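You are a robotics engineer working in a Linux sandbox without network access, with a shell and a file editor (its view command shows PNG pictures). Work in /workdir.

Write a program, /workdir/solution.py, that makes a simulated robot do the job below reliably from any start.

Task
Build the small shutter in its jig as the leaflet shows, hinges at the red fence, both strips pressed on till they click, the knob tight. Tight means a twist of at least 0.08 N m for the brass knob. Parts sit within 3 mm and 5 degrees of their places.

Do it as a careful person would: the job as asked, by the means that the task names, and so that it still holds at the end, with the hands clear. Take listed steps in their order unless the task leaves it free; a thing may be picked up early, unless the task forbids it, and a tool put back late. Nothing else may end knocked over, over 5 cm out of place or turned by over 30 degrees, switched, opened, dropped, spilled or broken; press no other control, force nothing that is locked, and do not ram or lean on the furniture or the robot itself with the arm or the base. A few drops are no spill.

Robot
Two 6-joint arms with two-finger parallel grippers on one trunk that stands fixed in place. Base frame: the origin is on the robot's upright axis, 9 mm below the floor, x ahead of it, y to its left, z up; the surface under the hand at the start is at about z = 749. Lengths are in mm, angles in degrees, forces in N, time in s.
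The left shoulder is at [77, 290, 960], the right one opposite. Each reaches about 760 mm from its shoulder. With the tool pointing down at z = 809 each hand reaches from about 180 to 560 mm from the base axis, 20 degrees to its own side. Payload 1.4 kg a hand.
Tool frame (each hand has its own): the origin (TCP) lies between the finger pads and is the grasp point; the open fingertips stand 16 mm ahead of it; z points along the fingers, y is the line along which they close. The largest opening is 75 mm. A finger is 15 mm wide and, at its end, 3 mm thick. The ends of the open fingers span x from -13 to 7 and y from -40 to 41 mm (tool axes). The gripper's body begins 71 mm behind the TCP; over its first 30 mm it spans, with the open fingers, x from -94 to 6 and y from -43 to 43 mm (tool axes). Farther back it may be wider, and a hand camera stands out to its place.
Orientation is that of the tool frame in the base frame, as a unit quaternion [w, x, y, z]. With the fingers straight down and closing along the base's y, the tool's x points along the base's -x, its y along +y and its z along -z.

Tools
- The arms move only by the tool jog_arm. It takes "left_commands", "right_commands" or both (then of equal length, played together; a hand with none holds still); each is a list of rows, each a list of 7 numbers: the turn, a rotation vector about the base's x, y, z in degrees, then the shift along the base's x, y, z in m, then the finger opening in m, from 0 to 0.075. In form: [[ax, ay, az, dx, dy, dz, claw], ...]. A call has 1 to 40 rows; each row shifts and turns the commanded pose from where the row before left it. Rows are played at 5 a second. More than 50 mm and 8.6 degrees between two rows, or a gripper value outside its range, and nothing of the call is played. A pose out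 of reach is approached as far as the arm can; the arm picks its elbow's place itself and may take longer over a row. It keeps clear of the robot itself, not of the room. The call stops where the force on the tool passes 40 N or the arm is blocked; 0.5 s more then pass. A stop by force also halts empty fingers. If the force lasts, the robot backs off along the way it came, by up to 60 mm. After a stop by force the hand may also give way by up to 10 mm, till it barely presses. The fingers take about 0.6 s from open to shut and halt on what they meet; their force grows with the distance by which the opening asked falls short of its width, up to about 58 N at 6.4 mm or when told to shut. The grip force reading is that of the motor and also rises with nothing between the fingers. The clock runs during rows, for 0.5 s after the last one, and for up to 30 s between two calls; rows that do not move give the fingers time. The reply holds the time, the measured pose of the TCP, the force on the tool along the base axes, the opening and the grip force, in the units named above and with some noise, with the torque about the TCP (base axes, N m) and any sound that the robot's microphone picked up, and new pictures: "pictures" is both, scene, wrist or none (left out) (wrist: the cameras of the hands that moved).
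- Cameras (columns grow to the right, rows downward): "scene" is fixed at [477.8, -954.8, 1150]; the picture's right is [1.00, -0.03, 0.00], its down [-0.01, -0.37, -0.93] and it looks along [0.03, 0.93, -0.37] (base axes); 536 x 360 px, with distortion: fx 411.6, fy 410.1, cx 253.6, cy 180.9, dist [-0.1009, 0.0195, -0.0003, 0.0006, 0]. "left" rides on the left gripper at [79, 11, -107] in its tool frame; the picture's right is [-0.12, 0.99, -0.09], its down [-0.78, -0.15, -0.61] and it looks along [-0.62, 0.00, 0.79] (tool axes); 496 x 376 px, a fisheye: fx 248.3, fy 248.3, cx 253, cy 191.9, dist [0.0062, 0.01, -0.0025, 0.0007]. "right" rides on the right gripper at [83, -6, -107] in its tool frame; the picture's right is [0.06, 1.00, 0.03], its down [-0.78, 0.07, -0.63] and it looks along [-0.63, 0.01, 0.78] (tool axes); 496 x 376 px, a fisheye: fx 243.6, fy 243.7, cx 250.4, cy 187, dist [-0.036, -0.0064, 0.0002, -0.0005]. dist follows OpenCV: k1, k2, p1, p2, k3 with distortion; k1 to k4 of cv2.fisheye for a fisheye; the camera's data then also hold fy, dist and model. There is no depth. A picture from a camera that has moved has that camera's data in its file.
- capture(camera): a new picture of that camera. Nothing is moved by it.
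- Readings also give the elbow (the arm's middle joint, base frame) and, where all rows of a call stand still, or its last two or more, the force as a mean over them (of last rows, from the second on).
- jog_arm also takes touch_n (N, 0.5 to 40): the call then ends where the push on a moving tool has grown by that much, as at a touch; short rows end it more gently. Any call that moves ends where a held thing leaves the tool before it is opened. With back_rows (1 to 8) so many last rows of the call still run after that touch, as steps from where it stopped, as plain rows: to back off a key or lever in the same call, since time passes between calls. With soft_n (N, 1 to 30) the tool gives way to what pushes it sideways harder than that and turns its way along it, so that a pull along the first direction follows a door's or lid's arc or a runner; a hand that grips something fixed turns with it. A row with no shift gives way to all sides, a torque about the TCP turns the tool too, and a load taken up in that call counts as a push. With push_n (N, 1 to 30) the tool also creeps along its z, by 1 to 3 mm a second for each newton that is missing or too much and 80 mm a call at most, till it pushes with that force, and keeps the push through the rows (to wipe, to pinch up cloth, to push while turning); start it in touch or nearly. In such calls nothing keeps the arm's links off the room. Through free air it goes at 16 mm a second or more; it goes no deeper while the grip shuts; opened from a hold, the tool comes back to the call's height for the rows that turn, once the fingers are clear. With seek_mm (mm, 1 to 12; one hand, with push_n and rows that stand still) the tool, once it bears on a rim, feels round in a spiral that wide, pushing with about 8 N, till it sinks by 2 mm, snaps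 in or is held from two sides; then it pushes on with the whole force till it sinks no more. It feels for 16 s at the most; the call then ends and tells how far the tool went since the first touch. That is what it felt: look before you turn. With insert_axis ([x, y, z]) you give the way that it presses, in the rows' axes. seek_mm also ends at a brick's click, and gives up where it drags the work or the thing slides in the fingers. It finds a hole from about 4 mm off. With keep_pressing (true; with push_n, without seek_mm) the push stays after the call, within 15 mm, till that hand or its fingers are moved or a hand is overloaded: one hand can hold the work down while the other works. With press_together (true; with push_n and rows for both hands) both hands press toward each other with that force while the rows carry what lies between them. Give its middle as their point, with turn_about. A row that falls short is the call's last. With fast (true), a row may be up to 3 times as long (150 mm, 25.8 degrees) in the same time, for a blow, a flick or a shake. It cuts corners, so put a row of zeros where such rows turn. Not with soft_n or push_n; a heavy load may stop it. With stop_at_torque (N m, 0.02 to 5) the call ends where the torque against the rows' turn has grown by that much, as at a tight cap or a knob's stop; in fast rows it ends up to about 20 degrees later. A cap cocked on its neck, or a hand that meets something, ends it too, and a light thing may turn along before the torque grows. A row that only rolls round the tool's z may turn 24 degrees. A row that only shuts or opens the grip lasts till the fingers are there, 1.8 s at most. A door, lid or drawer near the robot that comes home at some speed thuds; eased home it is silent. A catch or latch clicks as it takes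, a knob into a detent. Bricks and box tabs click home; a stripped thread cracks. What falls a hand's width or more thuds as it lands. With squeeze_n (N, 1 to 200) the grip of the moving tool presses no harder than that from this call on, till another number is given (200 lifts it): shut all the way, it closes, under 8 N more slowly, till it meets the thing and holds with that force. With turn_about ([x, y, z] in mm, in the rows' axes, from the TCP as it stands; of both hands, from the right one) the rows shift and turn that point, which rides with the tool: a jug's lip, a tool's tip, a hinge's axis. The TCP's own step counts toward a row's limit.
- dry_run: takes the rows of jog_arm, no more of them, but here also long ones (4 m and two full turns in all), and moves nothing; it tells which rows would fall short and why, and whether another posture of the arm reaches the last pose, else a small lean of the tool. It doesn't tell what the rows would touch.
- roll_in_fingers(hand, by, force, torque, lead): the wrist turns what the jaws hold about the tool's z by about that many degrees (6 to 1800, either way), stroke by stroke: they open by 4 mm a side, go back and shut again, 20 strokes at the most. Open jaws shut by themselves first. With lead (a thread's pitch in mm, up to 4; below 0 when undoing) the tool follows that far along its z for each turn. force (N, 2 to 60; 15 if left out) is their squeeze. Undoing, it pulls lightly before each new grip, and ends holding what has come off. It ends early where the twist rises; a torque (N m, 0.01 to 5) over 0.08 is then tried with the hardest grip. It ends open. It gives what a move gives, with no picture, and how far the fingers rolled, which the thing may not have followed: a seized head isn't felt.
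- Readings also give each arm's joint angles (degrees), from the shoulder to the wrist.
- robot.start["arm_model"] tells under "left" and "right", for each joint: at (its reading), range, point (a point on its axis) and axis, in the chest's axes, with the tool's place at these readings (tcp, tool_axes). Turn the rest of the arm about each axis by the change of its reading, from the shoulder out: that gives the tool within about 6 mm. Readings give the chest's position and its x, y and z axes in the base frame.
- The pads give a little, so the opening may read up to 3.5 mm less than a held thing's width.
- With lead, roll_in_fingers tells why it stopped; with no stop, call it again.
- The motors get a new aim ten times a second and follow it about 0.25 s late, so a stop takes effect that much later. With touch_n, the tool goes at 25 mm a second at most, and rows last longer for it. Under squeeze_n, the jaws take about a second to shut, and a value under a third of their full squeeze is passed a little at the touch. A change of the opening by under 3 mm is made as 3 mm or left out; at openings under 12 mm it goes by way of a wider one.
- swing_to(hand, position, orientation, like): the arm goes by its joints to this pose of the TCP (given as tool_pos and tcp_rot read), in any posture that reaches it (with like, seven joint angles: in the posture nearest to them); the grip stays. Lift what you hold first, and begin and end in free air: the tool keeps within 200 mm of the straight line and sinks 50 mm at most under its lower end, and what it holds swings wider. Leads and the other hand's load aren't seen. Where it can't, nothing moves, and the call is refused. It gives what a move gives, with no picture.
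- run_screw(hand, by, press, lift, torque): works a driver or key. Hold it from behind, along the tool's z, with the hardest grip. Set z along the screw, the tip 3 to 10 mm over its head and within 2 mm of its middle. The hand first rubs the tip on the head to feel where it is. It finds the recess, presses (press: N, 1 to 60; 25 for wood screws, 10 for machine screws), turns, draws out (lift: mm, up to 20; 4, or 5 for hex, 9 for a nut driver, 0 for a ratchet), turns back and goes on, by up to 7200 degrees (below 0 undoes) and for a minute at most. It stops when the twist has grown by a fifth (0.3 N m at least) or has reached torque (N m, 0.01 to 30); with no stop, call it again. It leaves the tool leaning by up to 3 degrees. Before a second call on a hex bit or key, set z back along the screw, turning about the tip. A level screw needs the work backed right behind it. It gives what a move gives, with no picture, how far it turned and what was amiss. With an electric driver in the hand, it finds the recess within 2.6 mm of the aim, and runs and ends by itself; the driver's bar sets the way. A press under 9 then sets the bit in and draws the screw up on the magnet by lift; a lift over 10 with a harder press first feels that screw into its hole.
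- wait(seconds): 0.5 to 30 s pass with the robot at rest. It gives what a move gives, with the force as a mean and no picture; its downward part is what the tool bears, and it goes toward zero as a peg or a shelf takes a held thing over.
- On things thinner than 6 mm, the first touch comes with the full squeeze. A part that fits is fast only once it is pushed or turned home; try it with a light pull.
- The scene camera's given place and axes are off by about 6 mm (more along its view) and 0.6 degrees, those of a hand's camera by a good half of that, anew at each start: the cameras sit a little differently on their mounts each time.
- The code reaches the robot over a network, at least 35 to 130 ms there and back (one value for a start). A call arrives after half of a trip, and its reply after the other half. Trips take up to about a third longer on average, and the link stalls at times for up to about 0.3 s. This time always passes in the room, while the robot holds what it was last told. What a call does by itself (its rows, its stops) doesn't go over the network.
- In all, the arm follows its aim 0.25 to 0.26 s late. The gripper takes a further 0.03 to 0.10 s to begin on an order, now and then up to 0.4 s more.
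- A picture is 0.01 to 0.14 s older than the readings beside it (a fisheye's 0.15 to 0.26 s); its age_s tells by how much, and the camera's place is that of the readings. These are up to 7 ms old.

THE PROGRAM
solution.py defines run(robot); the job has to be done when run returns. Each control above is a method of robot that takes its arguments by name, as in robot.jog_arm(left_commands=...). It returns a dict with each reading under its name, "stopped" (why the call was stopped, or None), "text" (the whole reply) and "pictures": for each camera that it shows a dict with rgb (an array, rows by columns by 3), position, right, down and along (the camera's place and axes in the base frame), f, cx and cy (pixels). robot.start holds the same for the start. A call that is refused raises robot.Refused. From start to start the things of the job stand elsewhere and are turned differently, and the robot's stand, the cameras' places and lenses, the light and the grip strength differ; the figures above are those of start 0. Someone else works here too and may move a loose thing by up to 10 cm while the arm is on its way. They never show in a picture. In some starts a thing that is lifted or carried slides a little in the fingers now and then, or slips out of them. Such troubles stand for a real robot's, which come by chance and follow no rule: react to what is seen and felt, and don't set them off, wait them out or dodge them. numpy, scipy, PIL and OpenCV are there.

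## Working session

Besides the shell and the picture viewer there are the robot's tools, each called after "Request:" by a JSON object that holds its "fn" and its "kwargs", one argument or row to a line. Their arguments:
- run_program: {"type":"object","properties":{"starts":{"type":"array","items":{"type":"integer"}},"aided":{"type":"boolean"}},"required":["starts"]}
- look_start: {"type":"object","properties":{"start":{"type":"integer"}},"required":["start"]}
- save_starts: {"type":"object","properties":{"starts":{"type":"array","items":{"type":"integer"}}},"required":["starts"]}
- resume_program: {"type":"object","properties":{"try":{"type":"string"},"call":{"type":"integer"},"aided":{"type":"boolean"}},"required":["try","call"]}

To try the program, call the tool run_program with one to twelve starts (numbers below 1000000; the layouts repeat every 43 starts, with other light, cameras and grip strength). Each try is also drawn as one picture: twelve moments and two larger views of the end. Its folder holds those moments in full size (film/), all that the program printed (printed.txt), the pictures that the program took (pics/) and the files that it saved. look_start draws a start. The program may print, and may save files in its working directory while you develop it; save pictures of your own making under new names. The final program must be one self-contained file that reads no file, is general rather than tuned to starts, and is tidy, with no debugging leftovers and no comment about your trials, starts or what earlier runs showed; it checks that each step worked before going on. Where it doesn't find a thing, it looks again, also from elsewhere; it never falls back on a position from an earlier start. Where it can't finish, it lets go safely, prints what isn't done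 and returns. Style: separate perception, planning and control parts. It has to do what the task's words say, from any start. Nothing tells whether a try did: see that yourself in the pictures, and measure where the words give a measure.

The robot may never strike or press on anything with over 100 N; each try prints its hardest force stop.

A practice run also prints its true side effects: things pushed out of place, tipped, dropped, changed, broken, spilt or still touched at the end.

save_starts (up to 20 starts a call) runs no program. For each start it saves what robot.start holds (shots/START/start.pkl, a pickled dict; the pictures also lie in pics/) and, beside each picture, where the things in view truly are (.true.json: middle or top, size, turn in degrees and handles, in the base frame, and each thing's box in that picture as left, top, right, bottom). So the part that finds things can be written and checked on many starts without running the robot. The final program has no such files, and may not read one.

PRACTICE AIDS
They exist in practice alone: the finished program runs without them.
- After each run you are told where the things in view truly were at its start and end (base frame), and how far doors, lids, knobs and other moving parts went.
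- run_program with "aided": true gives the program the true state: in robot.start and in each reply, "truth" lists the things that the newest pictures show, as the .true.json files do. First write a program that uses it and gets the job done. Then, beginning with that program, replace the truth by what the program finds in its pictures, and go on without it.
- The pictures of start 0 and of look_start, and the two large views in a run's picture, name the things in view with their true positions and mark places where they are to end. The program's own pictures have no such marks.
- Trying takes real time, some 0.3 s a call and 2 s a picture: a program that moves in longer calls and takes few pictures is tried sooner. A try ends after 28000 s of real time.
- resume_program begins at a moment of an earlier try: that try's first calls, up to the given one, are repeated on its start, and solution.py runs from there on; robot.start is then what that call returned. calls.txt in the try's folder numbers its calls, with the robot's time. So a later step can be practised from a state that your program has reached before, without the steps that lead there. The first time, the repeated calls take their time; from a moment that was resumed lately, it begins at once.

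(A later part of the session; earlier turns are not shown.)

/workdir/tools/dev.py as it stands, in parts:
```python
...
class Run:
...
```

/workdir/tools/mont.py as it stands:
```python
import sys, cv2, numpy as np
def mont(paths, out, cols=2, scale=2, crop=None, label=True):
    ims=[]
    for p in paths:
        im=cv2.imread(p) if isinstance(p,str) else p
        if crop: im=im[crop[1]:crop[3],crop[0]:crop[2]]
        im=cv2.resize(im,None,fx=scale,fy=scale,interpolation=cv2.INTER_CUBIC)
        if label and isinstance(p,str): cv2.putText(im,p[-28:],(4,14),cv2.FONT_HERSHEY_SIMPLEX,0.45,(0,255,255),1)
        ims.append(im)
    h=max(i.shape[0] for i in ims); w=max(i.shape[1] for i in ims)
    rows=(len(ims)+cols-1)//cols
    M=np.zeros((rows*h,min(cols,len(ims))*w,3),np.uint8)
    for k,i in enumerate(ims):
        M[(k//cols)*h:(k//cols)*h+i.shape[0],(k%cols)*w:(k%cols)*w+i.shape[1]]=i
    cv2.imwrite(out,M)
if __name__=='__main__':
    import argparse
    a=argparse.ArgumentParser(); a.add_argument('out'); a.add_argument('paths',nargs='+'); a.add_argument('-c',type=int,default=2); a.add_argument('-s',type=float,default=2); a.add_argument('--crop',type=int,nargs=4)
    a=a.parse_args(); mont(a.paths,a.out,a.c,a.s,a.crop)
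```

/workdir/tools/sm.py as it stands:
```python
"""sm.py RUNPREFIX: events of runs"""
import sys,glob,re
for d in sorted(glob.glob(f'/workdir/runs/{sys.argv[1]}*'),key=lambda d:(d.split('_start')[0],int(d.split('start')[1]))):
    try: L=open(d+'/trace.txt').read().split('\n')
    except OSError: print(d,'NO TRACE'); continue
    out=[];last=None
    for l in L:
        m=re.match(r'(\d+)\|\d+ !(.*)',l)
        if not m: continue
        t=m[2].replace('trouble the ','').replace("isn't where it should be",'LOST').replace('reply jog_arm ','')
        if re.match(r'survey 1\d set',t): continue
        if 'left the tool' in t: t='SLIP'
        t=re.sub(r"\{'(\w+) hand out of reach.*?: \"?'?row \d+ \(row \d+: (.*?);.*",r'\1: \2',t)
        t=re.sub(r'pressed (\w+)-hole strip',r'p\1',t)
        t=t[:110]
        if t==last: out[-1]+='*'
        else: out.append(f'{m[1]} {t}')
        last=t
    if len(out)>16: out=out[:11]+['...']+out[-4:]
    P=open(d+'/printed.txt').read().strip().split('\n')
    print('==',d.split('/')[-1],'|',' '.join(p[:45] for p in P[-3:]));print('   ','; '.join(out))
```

Request:
{"fn": "run_program", "kwargs": {
  "starts": [4,11,12,17,27,8,14,0,1,2,3,5],
  "aided": true
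}}

```text
start 4: the program ran to its end; ended at 1539 s after 669 calls; force stops 0; side effects: none; picture: runs/036_start4/film.png
truly, at the start (base frame, mm): hinged stile middle [392.0, -392.0, 759.0], turned -1.0 degrees; studded stile middle [396.0, -482.0, 763.0], turned -9.0 degrees; cross rail middle [493.0, 152.0, 749.0], turned 171.0 degrees; cross rail middle [726.0, 120.0, 749.0], turned 18.0 degrees; louver slat middle [318.0, 302.0, 761.0], turned -74.0 degrees; louver slat middle [326.0, 274.0, 761.0], turned -74.0 degrees; louver slat middle [334.0, 246.0, 761.0], turned -74.0 degrees; louver slat middle [342.0, 218.0, 761.0], turned -74.0 degrees; louver slat middle [350.0, 190.0, 761.0], turned -74.0 degrees; louver slat middle [358.0, 162.0, 761.0], turned -74.0 degrees; louver slat middle [366.0, 134.0, 761.0], turned -74.0 degrees; louver slat middle [374.0, 106.0, 761.0], turned -74.0 degrees; two-hole strip middle [399.0, -551.0, 758.0], turned 178.0 degrees; three-hole strip middle [375.0, -612.0, 758.0], turned 177.0 degrees; brass knob middle [523.0, -252.0, 754.0], turned -44.0 degrees; slat rack middle [346.0, 204.0, 749.0], turned -74.0 degrees
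truly, at the end (base frame, mm): hinged stile middle [458.0, -170.0, 768.0], turned -95.0 degrees; studded stile middle [298.0, -155.0, 773.0], turned -95.0 degrees; cross rail middle [389.0, -29.0, 771.0], turned -96.0 degrees; cross rail middle [363.0, -296.0, 771.0], turned 84.0 degrees; louver slat middle [385.0, -67.0, 765.0], turned -96.0 degrees; louver slat middle [383.0, -94.0, 765.0], turned -96.0 degrees; louver slat middle [380.0, -121.0, 765.0], turned -96.0 degrees; louver slat middle [378.0, -149.0, 765.0], turned -96.0 degrees; louver slat middle [375.0, -176.0, 765.0], turned -96.0 degrees; louver slat middle [373.0, -203.0, 765.0], turned -96.0 degrees; louver slat middle [369.0, -230.0, 765.0], turned -96.0 degrees; louver slat middle [367.0, -257.0, 765.0], turned -96.0 degrees; two-hole strip middle [455.0, -170.0, 782.0], turned -95.0 degrees; three-hole strip middle [298.0, -155.0, 782.0], turned -95.0 degrees; brass knob middle [298.0, -155.0, 799.0], turned 23.0 degrees; strip rest middle [386.0, -580.0, 748.0], turned -104.0 degrees
The shutter is built.
calls 669 pics 195 cpu 81

start 11: the program ran to its end; ended at 1980 s after 822 calls; force stops 0; side effects: none; picture: runs/036_start11/film.png
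truly, at the start (base frame, mm): hinged stile middle [536.0, -129.0, 761.0], turned 14.0 degrees; studded stile middle [519.0, -225.0, 766.0], turned 16.0 degrees; cross rail middle [532.0, 392.0, 751.0], turned 5.0 degrees; cross rail middle [686.0, 478.0, 751.0], turned 79.0 degrees; louver slat middle [403.0, 465.0, 763.0], turned -86.0 degrees; louver slat middle [405.0, 435.0, 763.0], turned -86.0 degrees; louver slat middle [407.0, 405.0, 763.0], turned -86.0 degrees; louver slat middle [409.0, 376.0, 763.0], turned -86.0 degrees; louver slat middle [411.0, 346.0, 763.0], turned -86.0 degrees; louver slat middle [413.0, 316.0, 763.0], turned -86.0 degrees; louver slat middle [425.0, 287.0, 763.0], turned -87.0 degrees; louver slat middle [425.0, 258.0, 763.0], turned -86.0 degrees; two-hole strip middle [646.0, -308.0, 759.0], turned -166.0 degrees; three-hole strip middle [666.0, -367.0, 759.0], turned -171.0 degrees; brass knob middle [708.0, 44.0, 756.0], turned 170.0 degrees; slat rack middle [410.0, 361.0, 751.0], turned -86.0 degrees
truly, at the end (base frame, mm): hinged stile middle [559.0, 81.0, 770.0], turned -81.0 degrees; studded stile middle [397.0, 57.0, 775.0], turned -82.0 degrees; cross rail middle [457.0, 204.0, 774.0], turned -81.0 degrees; cross rail middle [496.0, -67.0, 774.0], turned 99.0 degrees; louver slat middle [491.0, -27.0, 768.0], turned -81.0 degrees; louver slat middle [487.0, 0.0, 768.0], turned -81.0 degrees; louver slat middle [463.0, 165.0, 768.0], turned -81.0 degrees; louver slat middle [467.0, 138.0, 768.0], turned -81.0 degrees; louver slat middle [471.0, 110.0, 768.0], turned -81.0 degrees; louver slat middle [475.0, 83.0, 768.0], turned -81.0 degrees; louver slat middle [479.0, 55.0, 768.0], turned -81.0 degrees;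 louver slat middle [483.0, 28.0, 768.0], turned -81.0 degrees; two-hole strip middle [556.0, 81.0, 785.0], turned -81.0 degrees; three-hole strip middle [397.0, 57.0, 785.0], turned -82.0 degrees; brass knob middle [397.0, 57.0, 802.0], turned 1.0 degrees; slat rack middle [410.0, 359.0, 751.0], turned -87.0 degrees
The shutter is built.
calls 822 pics 213 cpu 79

start 12: the program ran to its end; ended at 1848 s after 758 calls; force stops 0; side effects: none; picture: runs/036_start12/film.png
truly, at the start (base frame, mm): hinged stile middle [530.0, -294.0, 766.0], turned 19.0 degrees; studded stile middle [542.0, -199.0, 771.0], turned 13.0 degrees; cross rail middle [519.0, 281.0, 755.0], turned 10.0 degrees; cross rail middle [605.0, 244.0, 755.0], turned 6.0 degrees; louver slat middle [380.0, 456.0, 768.0], turned -80.0 degrees; louver slat middle [385.0, 425.0, 768.0], turned -80.0 degrees; louver slat middle [390.0, 395.0, 768.0], turned -80.0 degrees; louver slat middle [395.0, 365.0, 768.0], turned -80.0 degrees; louver slat middle [401.0, 335.0, 768.0], turned -80.0 degrees; louver slat middle [406.0, 305.0, 768.0], turned -80.0 degrees; louver slat middle [411.0, 276.0, 768.0], turned -80.0 degrees; louver slat middle [416.0, 247.0, 762.0], turned -80.0 degrees; two-hole strip middle [683.0, -416.0, 764.0], turned -155.0 degrees; three-hole strip middle [663.0, -362.0, 764.0], turned -153.0 degrees; brass knob middle [672.0, 66.0, 761.0], turned -75.0 degrees; slat rack middle [390.0, 381.0, 756.0], turned -80.0 degrees
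truly, at the end (base frame, mm): hinged stile middle [571.0, 10.0, 776.0], turned -81.0 degrees; studded stile middle [405.0, -16.0, 781.0], turned -81.0 degrees; cross rail middle [464.0, 136.0, 779.0], turned 99.0 degrees; cross rail middle [508.0, -142.0, 779.0], turned 99.0 degrees; louver slat middle [480.0, 39.0, 773.0], turned -81.0 degrees; louver slat middle [471.0, 96.0, 773.0], turned -81.0 degrees; louver slat middle [493.0, -45.0, 773.0], turned 99.0 degrees; louver slat middle [497.0, -74.0, 773.0], turned 99.0 degrees; louver slat middle [475.0, 68.0, 773.0], turned -81.0 degrees; louver slat middle [484.0, 11.0, 773.0], turned -81.0 degrees; louver slat middle [488.0, -17.0, 773.0], turned -81.0 degrees; louver slat middle [502.0, -102.0, 773.0], turned -81.0 degrees; two-hole strip middle [568.0, 10.0, 791.0], turned -81.0 degrees; three-hole strip middle [405.0, -16.0, 791.0], turned -81.0 degrees; brass knob middle [405.0, -16.0, 808.0], turned -142.0 degrees; slat rack middle [389.0, 386.0, 756.0], turned -81.0 degrees
The shutter is built.
calls 758 pics 211 cpu 107

start 17: the program ran to its end; ended at 1429 s after 624 calls; force stops 0; side effects: none; picture: runs/036_start17/film.png
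truly, at the start (base frame, mm): hinged stile middle [373.0, -210.0, 757.0], turned -21.0 degrees; studded stile middle [304.0, -260.0, 761.0], turned -25.0 degrees; cross rail middle [512.0, 310.0, 747.0], turned -22.0 degrees; cross rail middle [778.0, 182.0, 747.0], turned -153.0 degrees; louver slat middle [416.0, 464.0, 759.0], turned -99.0 degrees; louver slat middle [411.0, 435.0, 759.0], turned -99.0 degrees; louver slat middle [406.0, 406.0, 759.0], turned -99.0 degrees; louver slat middle [402.0, 377.0, 759.0], turned -99.0 degrees; louver slat middle [377.0, 352.0, 759.0], turned -100.0 degrees; louver slat middle [392.0, 320.0, 759.0], turned -99.0 degrees; louver slat middle [387.0, 291.0, 759.0], turned -99.0 degrees; louver slat middle [383.0, 262.0, 759.0], turned -99.0 degrees; two-hole strip middle [362.0, -397.0, 755.0], turned 150.0 degrees; three-hole strip middle [338.0, -458.0, 755.0], turned -31.0 degrees; brass knob middle [506.0, -88.0, 752.0], turned -97.0 degrees; slat rack middle [399.0, 363.0, 747.0], turned -99.0 degrees
truly, at the end (base frame, mm): hinged stile middle [473.0, -17.0, 766.0], turned -103.0 degrees; studded stile middle [317.0, 21.0, 771.0], turned -104.0 degrees; cross rail middle [425.0, 134.0, 769.0], turned -104.0 degrees; cross rail middle [363.0, -128.0, 769.0], turned -104.0 degrees; louver slat middle [372.0, -90.0, 764.0], turned -104.0 degrees; louver slat middle [379.0, -64.0, 764.0], turned -104.0 degrees; louver slat middle [385.0, -37.0, 764.0], turned -104.0 degrees; louver slat middle [391.0, -11.0, 764.0], turned -104.0 degrees; louver slat middle [417.0, 96.0, 764.0], turned -104.0 degrees; louver slat middle [398.0, 16.0, 764.0], turned -104.0 degrees; louver slat middle [404.0, 43.0, 764.0], turned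 -104.0 degrees; louver slat middle [410.0, 69.0, 764.0], turned -104.0 degrees; two-hole strip middle [470.0, -16.0, 780.0], turned -103.0 degrees; three-hole strip middle [317.0, 21.0, 780.0], turned 76.0 degrees; brass knob middle [317.0, 21.0, 797.0], turned 37.0 degrees; strip rest middle [353.0, -424.0, 746.0], turned -114.0 degrees
The shutter is built.
calls 624 pics 190 cpu 89

start 27: the program ran to its end; ended at 1712 s after 741 calls; force stops 0; side effects: none; picture: runs/036_start27/film.png
truly, at the start (base frame, mm): hinged stile middle [453.0, -447.0, 756.0], turned 159.0 degrees; studded stile middle [475.0, -368.0, 761.0], turned 153.0 degrees; cross rail middle [647.0, 308.0, 746.0], turned -35.0 degrees; cross rail middle [673.0, -2.0, 746.0], turned 165.0 degrees; louver slat middle [476.0, 308.0, 758.0], turned -92.0 degrees; louver slat middle [475.0, 277.0, 758.0], turned -92.0 degrees; louver slat middle [467.0, 247.0, 758.0], turned -92.0 degrees; louver slat middle [473.0, 216.0, 758.0], turned -92.0 degrees; louver slat middle [471.0, 186.0, 758.0], turned -92.0 degrees; louver slat middle [470.0, 156.0, 758.0], turned -92.0 degrees; louver slat middle [469.0, 125.0, 758.0], turned -92.0 degrees; louver slat middle [468.0, 95.0, 758.0], turned -92.0 degrees; two-hole strip middle [439.0, -609.0, 755.0], turned -19.0 degrees; three-hole strip middle [466.0, -548.0, 755.0], turned 168.0 degrees; brass knob middle [678.0, -313.0, 751.0], turned 16.0 degrees; slat rack middle [472.0, 201.0, 747.0], turned -92.0 degrees
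truly, at the end (base frame, mm): hinged stile middle [580.0, -152.0, 766.0], turned -100.0 degrees; studded stile middle [414.0, -124.0, 771.0], turned -100.0 degrees; cross rail middle [519.0, 1.0, 769.0], turned -100.0 degrees; cross rail middle [472.0, -276.0, 769.0], turned -99.0 degrees; louver slat middle [512.0, -39.0, 763.0], turned -100.0 degrees; louver slat middle [487.0, -179.0, 763.0], turned -100.0 degrees; louver slat middle [507.0, -67.0, 763.0], turned -100.0 degrees; louver slat middle [502.0, -95.0, 763.0], turned -100.0 degrees; louver slat middle [497.0, -123.0, 763.0], turned -100.0 degrees; louver slat middle [492.0, -151.0, 763.0], turned -100.0 degrees; louver slat middle [483.0, -207.0, 763.0], turned -100.0 degrees; louver slat middle [478.0, -235.0, 763.0], turned -100.0 degrees; two-hole strip middle [576.0, -151.0, 781.0], turned 80.0 degrees; three-hole strip middle [414.0, -124.0, 781.0], turned -100.0 degrees; brass knob middle [414.0, -124.0, 798.0], turned -61.0 degrees; strip rest middle [456.0, -578.0, 745.0], turned -112.0 degrees
The shutter is built.
calls 741 pics 222 cpu 164

start 8: the program ran to its end; ended at 2262 s after 892 calls; force stops 0; side effects: none; picture: runs/036_start8/film.png
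truly, at the start (base frame, mm): hinged stile middle [542.0, -234.0, 753.0], turned 10.0 degrees; studded stile middle [550.0, -297.0, 758.0], turned 13.0 degrees; cross rail middle [340.0, 496.0, 742.0], turned -60.0 degrees; cross rail middle [667.0, 388.0, 742.0], turned -66.0 degrees; louver slat middle [297.0, 399.0, 755.0], turned -77.0 degrees; louver slat middle [304.0, 369.0, 755.0], turned -77.0 degrees; louver slat middle [311.0, 339.0, 755.0], turned -77.0 degrees; louver slat middle [312.0, 308.0, 755.0], turned -77.0 degrees; louver slat middle [325.0, 280.0, 755.0], turned -77.0 degrees; louver slat middle [332.0, 251.0, 755.0], turned -77.0 degrees; louver slat middle [338.0, 221.0, 755.0], turned -77.0 degrees; louver slat middle [345.0, 192.0, 755.0], turned -77.0 degrees; two-hole strip middle [613.0, -361.0, 751.0], turned -162.0 degrees; three-hole strip middle [632.0, -416.0, 751.0], turned -158.0 degrees; brass knob middle [586.0, 80.0, 748.0], turned -3.0 degrees; slat rack middle [321.0, 295.0, 743.0], turned -77.0 degrees
truly, at the end (base frame, mm): hinged stile middle [552.0, 34.0, 762.0], turned -75.0 degrees; studded stile middle [391.0, -8.0, 767.0], turned -76.0 degrees; cross rail middle [435.0, 148.0, 766.0], turned -75.0 degrees; cross rail middle [504.0, -123.0, 766.0], turned -75.0 degrees; louver slat middle [453.0, 81.0, 760.0], turned -75.0 degrees; louver slat middle [481.0, -28.0, 760.0], turned 105.0 degrees; louver slat middle [488.0, -56.0, 760.0], turned 105.0 degrees; louver slat middle [445.0, 109.0, 760.0], turned -75.0 degrees; louver slat middle [460.0, 54.0, 760.0], turned -75.0 degrees; louver slat middle [466.0, 26.0, 760.0], turned -75.0 degrees; louver slat middle [474.0, -1.0, 760.0], turned -75.0 degrees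; louver slat middle [495.0, -83.0, 760.0], turned -75.0 degrees; two-hole strip middle [549.0, 33.0, 777.0], turned -75.0 degrees; three-hole strip middle [391.0, -8.0, 777.0], turned -75.0 degrees; brass knob middle [391.0, -8.0, 794.0], turned 46.0 degrees; slat rack middle [321.0, 300.0, 743.0], turned -77.0 degrees
The shutter is built.
calls 892 pics 219 cpu 128

start 14: the program ran to its end; ended at 1633 s after 669 calls; force stops 0; side effects: none; picture: runs/036_start14/film.png
truly, at the start (base frame, mm): hinged stile middle [599.0, -163.0, 761.0], turned 1.0 degrees; studded stile middle [578.0, -282.0, 766.0], turned 4.0 degrees; cross rail middle [493.0, 333.0, 751.0], turned 22.0 degrees; cross rail middle [620.0, 424.0, 751.0], turned -36.0 degrees; louver slat middle [324.0, 421.0, 763.0], turned -70.0 degrees; louver slat middle [334.0, 393.0, 763.0], turned -70.0 degrees; louver slat middle [344.0, 366.0, 763.0], turned -70.0 degrees; louver slat middle [354.0, 338.0, 763.0], turned -70.0 degrees; louver slat middle [364.0, 310.0, 763.0], turned -70.0 degrees; louver slat middle [374.0, 283.0, 763.0], turned -70.0 degrees; louver slat middle [383.0, 255.0, 763.0], turned -70.0 degrees; louver slat middle [393.0, 227.0, 763.0], turned -70.0 degrees; two-hole strip middle [613.0, -430.0, 760.0], turned 3.0 degrees; three-hole strip middle [600.0, -367.0, 760.0], turned -2.0 degrees; brass knob middle [681.0, 48.0, 756.0], turned 104.0 degrees; slat rack middle [359.0, 324.0, 751.0], turned -70.0 degrees
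truly, at the end (base frame, mm): hinged stile middle [574.0, 68.0, 770.0], turned -78.0 degrees; studded stile middle [415.0, 35.0, 775.0], turned -78.0 degrees; cross rail middle [466.0, 183.0, 773.0], turned 102.0 degrees; cross rail middle [521.0, -82.0, 773.0], turned -78.0 degrees; louver slat middle [474.0, 145.0, 768.0], turned -78.0 degrees; louver slat middle [479.0, 118.0, 768.0], turned -78.0 degrees; louver slat middle [507.0, -16.0, 768.0], turned 102.0 degrees; louver slat middle [485.0, 92.0, 768.0], turned -78.0 degrees; louver slat middle [490.0, 65.0, 768.0], turned -78.0 degrees; louver slat middle [496.0, 38.0, 768.0], turned -78.0 degrees; louver slat middle [501.0, 11.0, 768.0], turned -78.0 degrees; louver slat middle [512.0, -43.0, 768.0], turned 102.0 degrees; two-hole strip middle [571.0, 67.0, 785.0], turned -78.0 degrees; three-hole strip middle [415.0, 35.0, 785.0], turned 101.0 degrees; brass knob middle [415.0, 35.0, 801.0], turned 49.0 degrees; slat rack middle [358.0, 327.0, 751.0], turned -71.0 degrees
The shutter is built.
calls 669 pics 192 cpu 87

start 0: the program ran to its end; ended at 1501 s after 634 calls; force stops 0; side effects: none; picture: runs/036_start0/film.png
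truly, at the start (base frame, mm): hinged stile middle [452.0, -217.0, 766.0], turned 15.0 degrees; studded stile middle [525.0, -274.0, 771.0], turned 17.0 degrees; cross rail middle [399.0, 507.0, 756.0], turned 117.0 degrees; cross rail middle [598.0, 373.0, 756.0], turned 50.0 degrees; louver slat middle [307.0, 419.0, 768.0], turned -82.0 degrees; louver slat middle [311.0, 390.0, 768.0], turned -82.0 degrees; louver slat middle [315.0, 361.0, 768.0], turned -82.0 degrees; louver slat middle [320.0, 332.0, 768.0], turned -82.0 degrees; louver slat middle [324.0, 303.0, 768.0], turned -82.0 degrees; louver slat middle [328.0, 274.0, 768.0], turned -82.0 degrees; louver slat middle [333.0, 246.0, 768.0], turned -82.0 degrees; louver slat middle [337.0, 217.0, 768.0], turned -82.0 degrees; two-hole strip middle [508.0, -460.0, 765.0], turned -180.0 degrees; three-hole strip middle [502.0, -386.0, 765.0], turned 7.0 degrees; brass knob middle [632.0, -160.0, 761.0], turned 42.0 degrees; strip rest middle [504.0, -422.0, 755.0], turned -86.0 degrees
truly, at the end (base frame, mm): hinged stile middle [520.0, 10.0, 775.0], turned -84.0 degrees; studded stile middle [360.0, -5.0, 780.0], turned -85.0 degrees; cross rail middle [426.0, 136.0, 779.0], turned 95.0 degrees; cross rail middle [451.0, -132.0, 779.0], turned 95.0 degrees; louver slat middle [429.0, 98.0, 773.0], turned -85.0 degrees; louver slat middle [432.0, 71.0, 773.0], turned -85.0 degrees; louver slat middle [447.0, -92.0, 773.0], turned -85.0 degrees; louver slat middle [435.0, 43.0, 773.0], turned -85.0 degrees; louver slat middle [437.0, 16.0, 773.0], turned -85.0 degrees; louver slat middle [445.0, -65.0, 773.0], turned -85.0 degrees; louver slat middle [440.0, -11.0, 773.0], turned -85.0 degrees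; louver slat middle [442.0, -38.0, 773.0], turned -85.0 degrees; two-hole strip middle [517.0, 10.0, 790.0], turned -85.0 degrees; three-hole strip middle [360.0, -5.0, 790.0], turned 95.0 degrees; brass knob middle [360.0, -5.0, 806.0], turned -73.0 degrees; slat rack middle [322.0, 317.0, 757.0], turned -82.0 degrees
The shutter is built.
calls 634 pics 186 cpu 91

start 1: the program ran to its end; ended at 1431 s after 610 calls; force stops 0; side effects: none; picture: runs/036_start1/film.png
truly, at the start (base frame, mm): hinged stile middle [484.0, -210.0, 755.0], turned 178.0 degrees; studded stile middle [485.0, -108.0, 760.0], turned -168.0 degrees; cross rail middle [560.0, 511.0, 744.0], turned 90.0 degrees; cross rail middle [615.0, 149.0, 744.0], turned 18.0 degrees; louver slat middle [340.0, 514.0, 757.0], turned -81.0 degrees; louver slat middle [334.0, 483.0, 757.0], turned -81.0 degrees; louver slat middle [338.0, 452.0, 757.0], turned -81.0 degrees; louver slat middle [343.0, 421.0, 757.0], turned -81.0 degrees; louver slat middle [348.0, 391.0, 757.0], turned -81.0 degrees; louver slat middle [352.0, 360.0, 757.0], turned -81.0 degrees; louver slat middle [357.0, 330.0, 757.0], turned -81.0 degrees; louver slat middle [365.0, 299.0, 757.0], turned -82.0 degrees; two-hole strip middle [602.0, -332.0, 753.0], turned 175.0 degrees; three-hole strip middle [597.0, -271.0, 753.0], turned -6.0 degrees; brass knob middle [610.0, 3.0, 750.0], turned 167.0 degrees; slat rack middle [345.0, 406.0, 745.0], turned -81.0 degrees
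truly, at the end (base frame, mm): hinged stile middle [531.0, 108.0, 765.0], turned -83.0 degrees; studded stile middle [362.0, 85.0, 770.0], turned -83.0 degrees; cross rail middle [426.0, 238.0, 768.0], turned 98.0 degrees; cross rail middle [463.0, -46.0, 768.0], turned 98.0 degrees; louver slat middle [458.0, -4.0, 762.0], turned -82.0 degrees; louver slat middle [432.0, 197.0, 762.0], turned -82.0 degrees; louver slat middle [443.0, 111.0, 762.0], turned -82.0 degrees; louver slat middle [455.0, 25.0, 762.0], turned -82.0 degrees; louver slat middle [447.0, 82.0, 762.0], turned -82.0 degrees; louver slat middle [440.0, 140.0, 762.0], turned -82.0 degrees; louver slat middle [436.0, 169.0, 762.0], turned -82.0 degrees; louver slat middle [451.0, 54.0, 762.0], turned -82.0 degrees; two-hole strip middle [528.0, 107.0, 780.0], turned 98.0 degrees; three-hole strip middle [362.0, 85.0, 780.0], turned 97.0 degrees; brass knob middle [417.0, 352.0, 749.0], turned 21.0 degrees; slat rack middle [345.0, 409.0, 745.0], turned -82.0 degrees
truly, parts that move: left front window handle turns from 0 (shut) to 90 (open) degrees: 0 at the start, 0 to 0 on the way, 0 at the end
Giving up: too many tries at one step.
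Not done: knob.
calls 610 pics 231 cpu 187

start 2: the program ran to its end; ended at 1657 s after 720 calls; force stops 0; side effects: none; picture: runs/036_start2/film.png
truly, at the start (base frame, mm): hinged stile middle [622.0, 1.0, 749.0], turned 37.0 degrees; studded stile middle [665.0, -49.0, 754.0], turned 36.0 degrees; cross rail middle [378.0, 468.0, 738.0], turned 37.0 degrees; cross rail middle [478.0, 611.0, 738.0], turned -136.0 degrees; louver slat middle [163.0, 542.0, 751.0], turned -53.0 degrees; louver slat middle [181.0, 517.0, 751.0], turned -53.0 degrees; louver slat middle [199.0, 493.0, 751.0], turned -53.0 degrees; louver slat middle [214.0, 466.0, 751.0], turned -53.0 degrees; louver slat middle [236.0, 443.0, 751.0], turned -53.0 degrees; louver slat middle [254.0, 418.0, 751.0], turned -53.0 degrees; louver slat middle [273.0, 394.0, 751.0], turned -53.0 degrees; louver slat middle [293.0, 371.0, 751.0], turned -54.0 degrees; two-hole strip middle [731.0, -180.0, 748.0], turned -132.0 degrees; three-hole strip middle [682.0, -126.0, 748.0], turned -142.0 degrees; brass knob middle [715.0, 194.0, 744.0], turned 165.0 degrees; slat rack middle [227.0, 455.0, 739.0], turned -53.0 degrees
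truly, at the end (base frame, mm): hinged stile middle [560.0, 236.0, 759.0], turned -58.0 degrees; studded stile middle [417.0, 145.0, 764.0], turned -58.0 degrees; cross rail middle [412.0, 309.0, 762.0], turned 122.0 degrees; cross rail middle [563.0, 69.0, 762.0], turned -58.0 degrees; louver slat middle [542.0, 105.0, 756.0], turned 122.0 degrees; louver slat middle [511.0, 153.0, 756.0], turned -58.0 degrees; louver slat middle [480.0, 202.0, 756.0], turned -58.0 degrees; louver slat middle [449.0, 251.0, 756.0], turned -58.0 degrees; louver slat middle [434.0, 275.0, 756.0], turned -58.0 degrees; louver slat middle [465.0, 227.0, 756.0], turned -58.0 degrees; louver slat middle [526.0, 129.0, 756.0], turned 122.0 degrees; louver slat middle [495.0, 178.0, 756.0], turned -58.0 degrees; two-hole strip middle [558.0, 234.0, 774.0], turned 122.0 degrees; three-hole strip middle [417.0, 145.0, 774.0], turned -58.0 degrees; brass knob middle [417.0, 145.0, 791.0], turned 50.0 degrees; slat rack middle [223.0, 461.0, 739.0], turned -53.0 degrees
The shutter is built.
calls 720 pics 206 cpu 81

start 3: the program ran to its end; ended at 1572 s after 687 calls; force stops 0; side effects: none; picture: runs/036_start3/film.png
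truly, at the start (base frame, mm): hinged stile middle [498.0, -204.0, 748.0], turned 2.0 degrees; studded stile middle [496.0, -265.0, 753.0], turned 0.0 degrees; cross rail middle [524.0, 266.0, 738.0], turned 5.0 degrees; cross rail middle [641.0, 420.0, 738.0], turned -50.0 degrees; louver slat middle [382.0, 427.0, 750.0], turned -83.0 degrees; louver slat middle [386.0, 397.0, 750.0], turned -83.0 degrees; louver slat middle [390.0, 366.0, 750.0], turned -83.0 degrees; louver slat middle [393.0, 336.0, 750.0], turned -83.0 degrees; louver slat middle [397.0, 306.0, 750.0], turned -83.0 degrees; louver slat middle [400.0, 276.0, 750.0], turned -83.0 degrees; louver slat middle [404.0, 246.0, 750.0], turned -83.0 degrees; louver slat middle [408.0, 216.0, 750.0], turned -83.0 degrees; two-hole strip middle [589.0, -418.0, 746.0], turned 167.0 degrees; three-hole strip middle [563.0, -473.0, 746.0], turned -12.0 degrees; brass knob middle [587.0, -92.0, 743.0], turned -37.0 degrees; slat rack middle [395.0, 321.0, 738.0], turned -83.0 degrees
truly, at the end (base frame, mm): hinged stile middle [526.0, -21.0, 758.0], turned -89.0 degrees; studded stile middle [360.0, -24.0, 763.0], turned -89.0 degrees; cross rail middle [439.0, 117.0, 761.0], turned 91.0 degrees; cross rail middle [444.0, -161.0, 761.0], turned -89.0 degrees; louver slat middle [443.0, -93.0, 755.0], turned -89.0 degrees; louver slat middle [442.0, -36.0, 755.0], turned -89.0 degrees; louver slat middle [441.0, 20.0, 755.0], turned -89.0 degrees; louver slat middle [440.0, 77.0, 755.0], turned -89.0 degrees; louver slat middle [440.0, 49.0, 755.0], turned -89.0 degrees; louver slat middle [441.0, -8.0, 755.0], turned -89.0 degrees; louver slat middle [442.0, -64.0, 755.0], turned -89.0 degrees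; louver slat middle [443.0, -121.0, 755.0], turned -89.0 degrees; two-hole strip middle [523.0, -21.0, 773.0], turned -89.0 degrees; three-hole strip middle [360.0, -24.0, 773.0], turned 91.0 degrees; brass knob middle [360.0, -24.0, 790.0], turned 145.0 degrees; slat rack middle [395.0, 322.0, 738.0], turned -83.0 degrees
The shutter is built.
calls 687 pics 199 cpu 104

start 5: the program ran to its end; ended at 1285 s after 578 calls; force stops 0; side effects: none; picture: runs/036_start5/film.png
truly, at the start (base frame, mm): hinged stile middle [419.0, -162.0, 754.0], turned 0.0 degrees; studded stile middle [518.0, -247.0, 759.0], turned -12.0 degrees; cross rail middle [459.0, 393.0, 744.0], turned 155.0 degrees; cross rail middle [614.0, 462.0, 744.0], turned 39.0 degrees; louver slat middle [302.0, 498.0, 756.0], turned -88.0 degrees; louver slat middle [303.0, 467.0, 756.0], turned -88.0 degrees; louver slat middle [304.0, 436.0, 756.0], turned -88.0 degrees; louver slat middle [305.0, 405.0, 756.0], turned -88.0 degrees; louver slat middle [306.0, 374.0, 756.0], turned -88.0 degrees; louver slat middle [307.0, 343.0, 756.0], turned -88.0 degrees; louver slat middle [308.0, 312.0, 756.0], turned -88.0 degrees; louver slat middle [299.0, 281.0, 756.0], turned -88.0 degrees; two-hole strip middle [418.0, -392.0, 753.0], turned 179.0 degrees; three-hole strip middle [428.0, -321.0, 753.0], turned 177.0 degrees; brass knob middle [526.0, 141.0, 749.0], turned 171.0 degrees; slat rack middle [306.0, 390.0, 744.0], turned -88.0 degrees
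truly, at the end (base frame, mm): hinged stile middle [466.0, 53.0, 764.0], turned -87.0 degrees; studded stile middle [295.0, 45.0, 769.0], turned -87.0 degrees; cross rail middle [371.0, 192.0, 768.0], turned 93.0 degrees; cross rail middle [386.0, -93.0, 768.0], turned 93.0 degrees; louver slat middle [383.0, -52.0, 762.0], turned -87.0 degrees; louver slat middle [382.0, -23.0, 762.0], turned -87.0 degrees; louver slat middle [374.0, 122.0, 762.0], turned -87.0 degrees; louver slat middle [376.0, 93.0, 762.0], turned -87.0 degrees; louver slat middle [377.0, 64.0, 762.0], turned -87.0 degrees; louver slat middle [379.0, 35.0, 762.0], turned -87.0 degrees; louver slat middle [380.0, 6.0, 762.0], turned -87.0 degrees; louver slat middle [373.0, 151.0, 762.0], turned -87.0 degrees; two-hole strip middle [462.0, 53.0, 779.0], turned -87.0 degrees; three-hole strip middle [295.0, 45.0, 779.0], turned -87.0 degrees; brass knob middle [295.0, 45.0, 797.0], turned 8.0 degrees; slat rack middle [306.0, 391.0, 744.0], turned -89.0 degrees
truly, parts that move: left front window handle turns from 0 (shut) to 90 (open) degrees: 0 at the start, 0 to 0 on the way, 0 at the end
The shutter is built.
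calls 578 pics 175 cpu 71
```

```bash
cd /workdir; python3 tools/sm.py 036 | cut -c1-620
```

```text
== 036_start0 | The shutter is built. calls 634 pics 186 cpu 91
    450 {'heard': 'snap'}; 451 pthree 14 True; 492 {'heard': 'snap'}; 493 ptwo 14 True; 625 tightened left 31 0.05 47 32 [ 0.04  0.   -0.01 -0.01  0.08  0.16  0.17  0.16]
== 036_start1 | Giving up: too many tries at one step. Not done: knob. calls 610 pics 231 cpu 187
    52 SLIP; 52 gap 4.30 31.90; 52 studded stile LOST; 61 search studded stile 4 True [ 488. -111.  752.] [-0.  0.  1.]; 439 {'heard': 'snap'}; 440 pthree 14 True; 494 {'heard': 'snap'}; 495 ptwo 14 True; 505 SLIP; 505 left arm was stopped on its way; 514 search knob 4 False [448. 233. 846.] [ 0. -0.  1.]; ...; 596 search knob 15 False [448. 233. 846.] [ 0. -0.  1.]; 596 knob wasn't found; 604 search knob 4 True [329. 309. 767.] [-0.    0.99  0.16]; 604 knob is out of reach*********
== 036_start2 | The shutter is built. calls 720 pics 206 cpu 81
    291 slat 3 from the right didn't go in; 476 three-hole strip could not be lined up; 510 {'heard': 'snap'}; 511 pthree 22 True; 571 {'heard': 'snap'}; 572 ptwo 14 True; 698 SLIP; 711 tightened left 32 0.06 50 44 [ 0.1   0.08 -0.05  0.12  0.15  0.1   0.18  0.14]
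== 036_start3 | The shutter is built. calls 687 pics 199 cpu 104
    342 slat 4 from the right didn't go in; 440 sits slat 7 from the right [87. 57. 23. 14.] [ 0.3  0.2  1.9  0.3 -0.3  3.2]; 500 {'heard': 'snap'}; 501 pthree 14 True; 539 {'heard': 'snap'}; 540 ptwo 14 True; 678 tightened left 31 0.05 49 44 [ 0.    0.01 -0.01  0.02  0.13  0.25  0.29  0.34]
== 036_start4 | The shutter is built. calls 669 pics 195 cpu 81
    123 dragged [-92.53  23.21  -0.  ] [-93.35  23.05   1.81] [1.6, -0.7, 2.8]; 132 search cross rail 4 True [631. 150. 749.] [0.01 0.02 1.  ]; 473 {'heard': 'snap'}; 474 ptwo 22 True; 511 {'heard': 'snap'}; 512 pthree 14 True; 660 tightened right 32 0.03 61 32 [ 0.04 -0.01  0.03  0.01  0.08  0.29  0.23  0.35]
== 036_start5 | The shutter is built. calls 578 pics 175 cpu 71
    403 {'heard': 'snap'}; 404 pthree 14 True; 441 {'heard': 'snap'}; 442 ptwo 14 True; 569 tightened left 29 0.03 50 44 [ 0.04  0.02 -0.   -0.03  0.18  0.29  0.28  0.26]
== 036_start8 | The shutter is built. calls 892 pics 219 cpu 128
    148 cross rail LOST; 157 search cross rail 4 True [415. 513. 743.] [ 0.    0.08 -1.  ]; 511 {'heard': 'snap'}; 512 pthree 22 True; 558 two-hole strip didn't go in; 589 {'heard': 'snap'}; 590 ptwo 14 True; 736 SLIP******; 787 tightened left 31 0.06 63 50 [-0.06  0.41  0.    0.44  0.46 -0.01  0.49 -0.07]; 792 sits knob [ 0.  0. 45. 43.] [ 0.4 -1.1 -2.8  0.4 -1.1 -2.8]; 794 sits knob [ 0.  0. 70. 65.] [-0.2 -0.3 -3.7 -0.2 -0.3 -3.7]; 794 knob didn't come tight; 811 SLIP*******; 883 tightened left 31 0.05 23 50 [ 0.47 -0.03  0.52 -0.05  0.46  0.52  0.48  0.4 ]
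== 036_start11 | The shutter is built. calls 822 pics 213 cpu 79
    168 cross rail LOST; 176 search cross rail 4 True [644. 425. 754.] [0.   0.02 1.  ]; 393 slat 6 from the right didn't go in; 516 {'heard': 'snap'}; 517 pthree 14 True; 573 {'heard': 'snap'}; 574 ptwo 14 True; 715 SLIP******; 770 tightened left 31 0.04 64 50 [ 0.01 -0.02  0.41 -0.05  0.39 -0.04  0.39 -0.01]; 775 sits knob [ 0.  0. 45. 31.] [-0.1 -0.1 -0.  -0.1 -0.1 -0. ]; 775 knob didn't come tight; 793 SLIP*; 813 tightened left 31 0.03 12 50 [-0.01 -0.03  0.25 -0.03  0.29  0.34  0.32  0.31]
== 036_start12 | The shutter is built. calls 758 pics 211 cpu 107
    96 studded stile didn't go in; 533 {'heard': 'snap'}; 534 pthree 14 True; 586 {'heard': 'snap'}; 587 ptwo 14 True; 728 SLIP*; 749 tightened left 31 0.04 56 50 [ 0.18 -0.03  0.18 -0.05  0.23  0.25  0.23  0.24]
== 036_start14 | The shutter is built. calls 669 pics 192 cpu 87
    404 sits slat 7 from the right [77. 59.  8.  5.] [ 0.1  0.  -0.   0.1  0.  -0. ]; 469 {'heard': 'snap'}; 470 pthree 14 True; 523 {'heard': 'snap'}; 524 ptwo 14 True; 660 tightened left 32 0.06 44 44 [ 0.    0.    0.04 -0.01  0.1   0.15  0.12  0.31]
== 036_start17 | The shutter is built. calls 624 pics 190 cpu 89
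    146 dragged [-42.77 -23.44  -0.  ] [-41.4  -24.8    1.41] [3.7, 0.2, 3.1]; 156 search cross rail 4 True [748. 152. 748.] [-0.  0.  1.]; 455 {'heard': 'snap'}; 456 pthree 14 True; 494 {'heard': 'snap'}; 495 ptwo 14 True; 615 tightened left 32 0.05 45 44 [-0.   -0.02 -0.01 -0.02  0.21  0.17  0.22  0.27]
== 036_start27 | The shutter is built. calls 741 pics 222 cpu 164
    151 dragged [-32.38  21.56  -0.  ] [-31.51  19.87   0.58] [-0.5, -0.2, 3.1]; 161 search cross rail 4 True [649.  33. 747.] [-0.  0.  1.]; 161 cross rail is out of reach**; 169 dragged [-23.76  10.45  -0.  ] [-20.92  10.41   2.76] [3.3, -0.9, 2.8]; 178 search cross rail 4 True [648.  35. 747.] [-0.01  0.02  1.  ]; 180 trouble out of reach of the left arm; 436 slat 6 from the right didn't go in; 561 {'heard': 'snap'}; 562 pthree 14 True; 602 {'heard': 'snap'}; 603 ptwo 14 True; 732 tightened right 31 0.03 46 44 [-0.02 -0.02  0.01  0.02  0.22  0.23  0.3   0.25]
```

```bash
cd /workdir && python3 - <<'E'
exec(open('/workdir/tools/dev.py').read())
R=Run('036_start8')
for k in list(range(728,752))+list(range(872,884)):
    n,kw,r=R.calls[k]
    if n!='jog_arm': continue
    rows=np.array(kw['left_commands']); print(k+1,len(rows),'cmd z %.0f'%rows[:,2].sum(),'open',rows[-1,6],kw.get('squeeze_n',''),'t',r['time_s'],'J6',r['left_joint angles'][-1],'gap',r['left_finger_gap'],'F',r['left_gripper_force'],'tq',r['left_wrist_torque'],(r['stopped'] or '')[:90])
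E
grep -n "search\|guess [1-6] " runs/036_start1/trace.txt | tail -32 | cut -c1-170 | head -16
```

```text
729 6 cmd z -45 open 0.0  t 1730.7 J6 -106.5 gap 26.5 F 18.3 tq [-0.04, 0.01, 0.31] 
730 2 cmd z -0 open 0.046 200 t 1731.9 J6 -107.9 gap 46.4 F 0.1 tq [0.03, -0.03, 0.03] 
731 40 cmd z 172 open 0.046  t 1740.5 J6 54.1 gap 46.4 F 0.1 tq [0.02, 0.07, -0.03] 
732 16 cmd z 52 open 0.046  t 1744.3 J6 105.4 gap 46.4 F 0.0 tq [0.07, 0.0, -0.03] 
733 10 cmd z 0 open 0.046  t 1747.0 J6 106.1 gap 46.4 F 0.1 tq [-0.04, -0.07, 0.05] 
734 5 cmd z -0 open 0.0 32 t 1749.3 J6 106.1 gap 26.1 F 32.7 tq [0.03, -0.05, -0.01] 
735 6 cmd z -45 open 0.0  t 1751.2 J6 64.3 gap 26.1 F 32.7 tq [0.05, 0.03, 0.41] 
736 6 cmd z -45 open 0.0  t 1753.2 J6 20.2 gap 7.8 F 0.6 tq [0.01, -0.01, 0.07] stopped in row 6 (left hand): the held thing left the tool; the commanded pose is now the 
737 2 cmd z -0 open 0.046 200 t 1754.4 J6 20.2 gap 46.0 F 0.1 tq [-0.03, -0.05, 0.0] 
738 40 cmd z -53 open 0.046  t 1763.0 J6 -28.8 gap 46.0 F 0.1 tq [0.0, 0.01, -0.01] 
739 33 cmd z 142 open 0.046  t 1770.2 J6 106.0 gap 46.0 F 0.1 tq [0.02, 0.05, -0.02] 
740 10 cmd z 0 open 0.046  t 1772.8 J6 106.1 gap 46.0 F 0.0 tq [-0.01, 0.01, 0.03] 
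741 10 cmd z 0 open 0.046  t 1775.4 J6 106.4 gap 46.0 F 0.1 tq [0.02, 0.02, -0.04] 
742 5 cmd z 0 open 0.0 44 t 1777.7 J6 106.4 gap 26.1 F 43.5 tq [0.07, -0.04, -0.01] 
743 6 cmd z -45 open 0.0  t 1779.5 J6 65.0 gap 25.7 F 43.0 tq [0.15, 0.11, 0.45] 
744 6 cmd z -45 open 0.0  t 1781.8 J6 20.1 gap 0.0 F 0.5 tq [0.03, -0.07, -0.03] stopped in row 6 (left hand): the held thing left the tool; the commanded pose is now the 
745 2 cmd z -0 open 0.046 200 t 1783.2 J6 20.2 gap 46.4 F 0.0 tq [0.02, -0.01, 0.02] 
746 40 cmd z -53 open 0.046  t 1791.8 J6 -28.9 gap 46.4 F 0.2 tq [-0.02, 0.0, -0.07] 
747 33 cmd z 142 open 0.046  t 1799.1 J6 105.5 gap 46.4 F 0.0 tq [0.0, 0.01, -0.01] 
748 10 cmd z 0 open 0.046  t 1801.7 J6 106.2 gap 46.4 F 0.0 tq [-0.05, -0.02, -0.03] 
749 10 cmd z -0 open 0.046  t 1804.3 J6 106.4 gap 46.4 F 0.1 tq [-0.02, -0.01, -0.02] 
750 10 cmd z -0 open 0.046  t 1806.9 J6 106.2 gap 46.4 F 0.0 tq [-0.05, -0.03, -0.01] 
751 5 cmd z 0 open 0.0 50 t 1809.1 J6 106.2 gap 26.1 F 49.9 tq [0.0, 0.02, 0.0] 
752 6 cmd z -45 open 0.0  t 1810.9 J6 65.0 gap 25.7 F 49.9 tq [0.11, 0.0, 0.5] 
873 2 cmd z 0 open 0.046 200 t 2208.5 J6 20.1 gap 46.4 F 0.0 tq [0.02, 0.0, 0.0] 
874 40 cmd z -53 open 0.046  t 2217.1 J6 -28.4 gap 46.4 F 0.0 tq [-0.03, -0.02, -0.05] 
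875 33 cmd z 142 open 0.046  t 2224.3 J6 105.4 gap 46.4 F 0.1 tq [0.0, -0.02, -0.05] 
876 10 cmd z 0 open 0.046  t 2226.9 J6 105.9 gap 46.4 F 0.0 tq [0.02, 0.05, 0.0] 
877 10 cmd z -0 open 0.046  t 2229.6 J6 105.8 gap 46.4 F 0.0 tq [-0.04, -0.01, 0.0] 
878 5 cmd z 0 open 0.0 50 t 2231.8 J6 105.8 gap 25.7 F 48.2 tq [-0.03, 0.06, -0.02] 
879 6 cmd z -45 open 0.0  t 2233.6 J6 64.9 gap 25.7 F 48.4 tq [0.18, 0.08, 0.51] 
880 6 cmd z -45 open 0.0  t 2235.4 J6 23.3 gap 25.7 F 48.1 tq [0.01, -0.03, 0.57] 
881 6 cmd z -45 open 0.0  t 2237.2 J6 -17.9 gap 25.7 F 48.7 tq [0.03, -0.18, 0.53] 
882 6 cmd z -45 open 0.0  t 2239.1 J6 -60.5 gap 25.7 F 48.4 tq [-0.14, 0.03, 0.45] 
883 2 cmd z 0 open 0.046 200 t 2240.3 J6 -63.0 gap 46.0 F 0.0 tq [-0.01, 0.02, 0.08] 
884 8 cmd z 1 open 0.046  t 2242.5 J6 -62.9 gap 46.0 F 0.1 tq [-0.02, -0.01, 0.0] 
60:61|149 guess 6 studded stile [ 488. -111.   15.] 876/1040 studded stile [ 488. -110.   15.] 870/1039 studded stile [ 488. -111.   15.] 776/919 studded stile [ 488. -11
61:61|149 !search studded stile 4 True [ 488. -111.  752.] [-0.  0.  1.]
690:514|1144 guess 6 knob [427. 341.  13.] 46/84 knob [408. 350.  30.] 46/86 knob [408. 350.  30.] 46/86 knob [319. 369.  30.] 32/73
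693:514|1144 guess 6 knob [427. 339.  13.] 80/116 knob [405. 353.  30.] 68/114 knob [317. 364.  31.] 55/97 knob [320. 341.  30.] 51/98
694:514|1144 !search knob 4 False [448. 233. 846.] [ 0. -0.  1.]
696:520|1162 guess 6 knob [326. 308.  30.] 50/89 knob [427. 340.  13.] 46/83 knob [408. 349.  30.] 42/84 knob [324. 308.  30.] 43/86
699:520|1162 guess 6 knob [426. 339.  13.] 92/155 knob [317. 365.  30.] 81/134 knob [317. 364.  31.] 91/164 knob [320. 340.  30.] 87/166
700:520|1162 !search knob 7 False [448. 233. 846.] [ 0. -0.  1.]
702:536|1201 guess 6 knob [325. 308.  30.] 51/86 knob [408. 350.  30.] 41/83 knob [408. 350.  30.] 40/83 knob [322. 337.  30.] 41/90
705:536|1201 guess 6 knob [321. 337.  30.] 80/142 knob [322. 313.  29.] 79/142 knob [321. 337.  31.] 76/140 knob [322. 308.  30.] 70/129
706:536|1201 !search knob 15 False [448. 233. 846.] [ 0. -0.  1.]
709:544|1226 guess 6 knob [428. 344.  13.] 54/81 knob [326. 309.  30.] 45/81 knob [407. 349.  30.] 41/76 knob [407. 348.  30.] 40/75
712:544|1226 guess 6 knob [431. 341.  13.] 69/112 knob [321. 337.  30.] 71/122 knob [313. 366.  30.] 49/81 knob [315. 366.  30.] 61/115
713:544|1226 !search knob 4 False [448. 233. 846.] [ 0. -0.  1.]
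715:550|1250 guess 6 knob [427. 342.  13.] 42/86 knob [316. 366.  30.] 45/97 knob [319. 366.  30.] 43/96 knob [319. 337.  30.] 44/98
718:550|1250 guess 6 knob [428. 341.  14.] 89/133 knob [430. 344.  13.] 92/143 knob [315. 366.  30.] 57/99 knob [327. 311.  30.] 64/128
```

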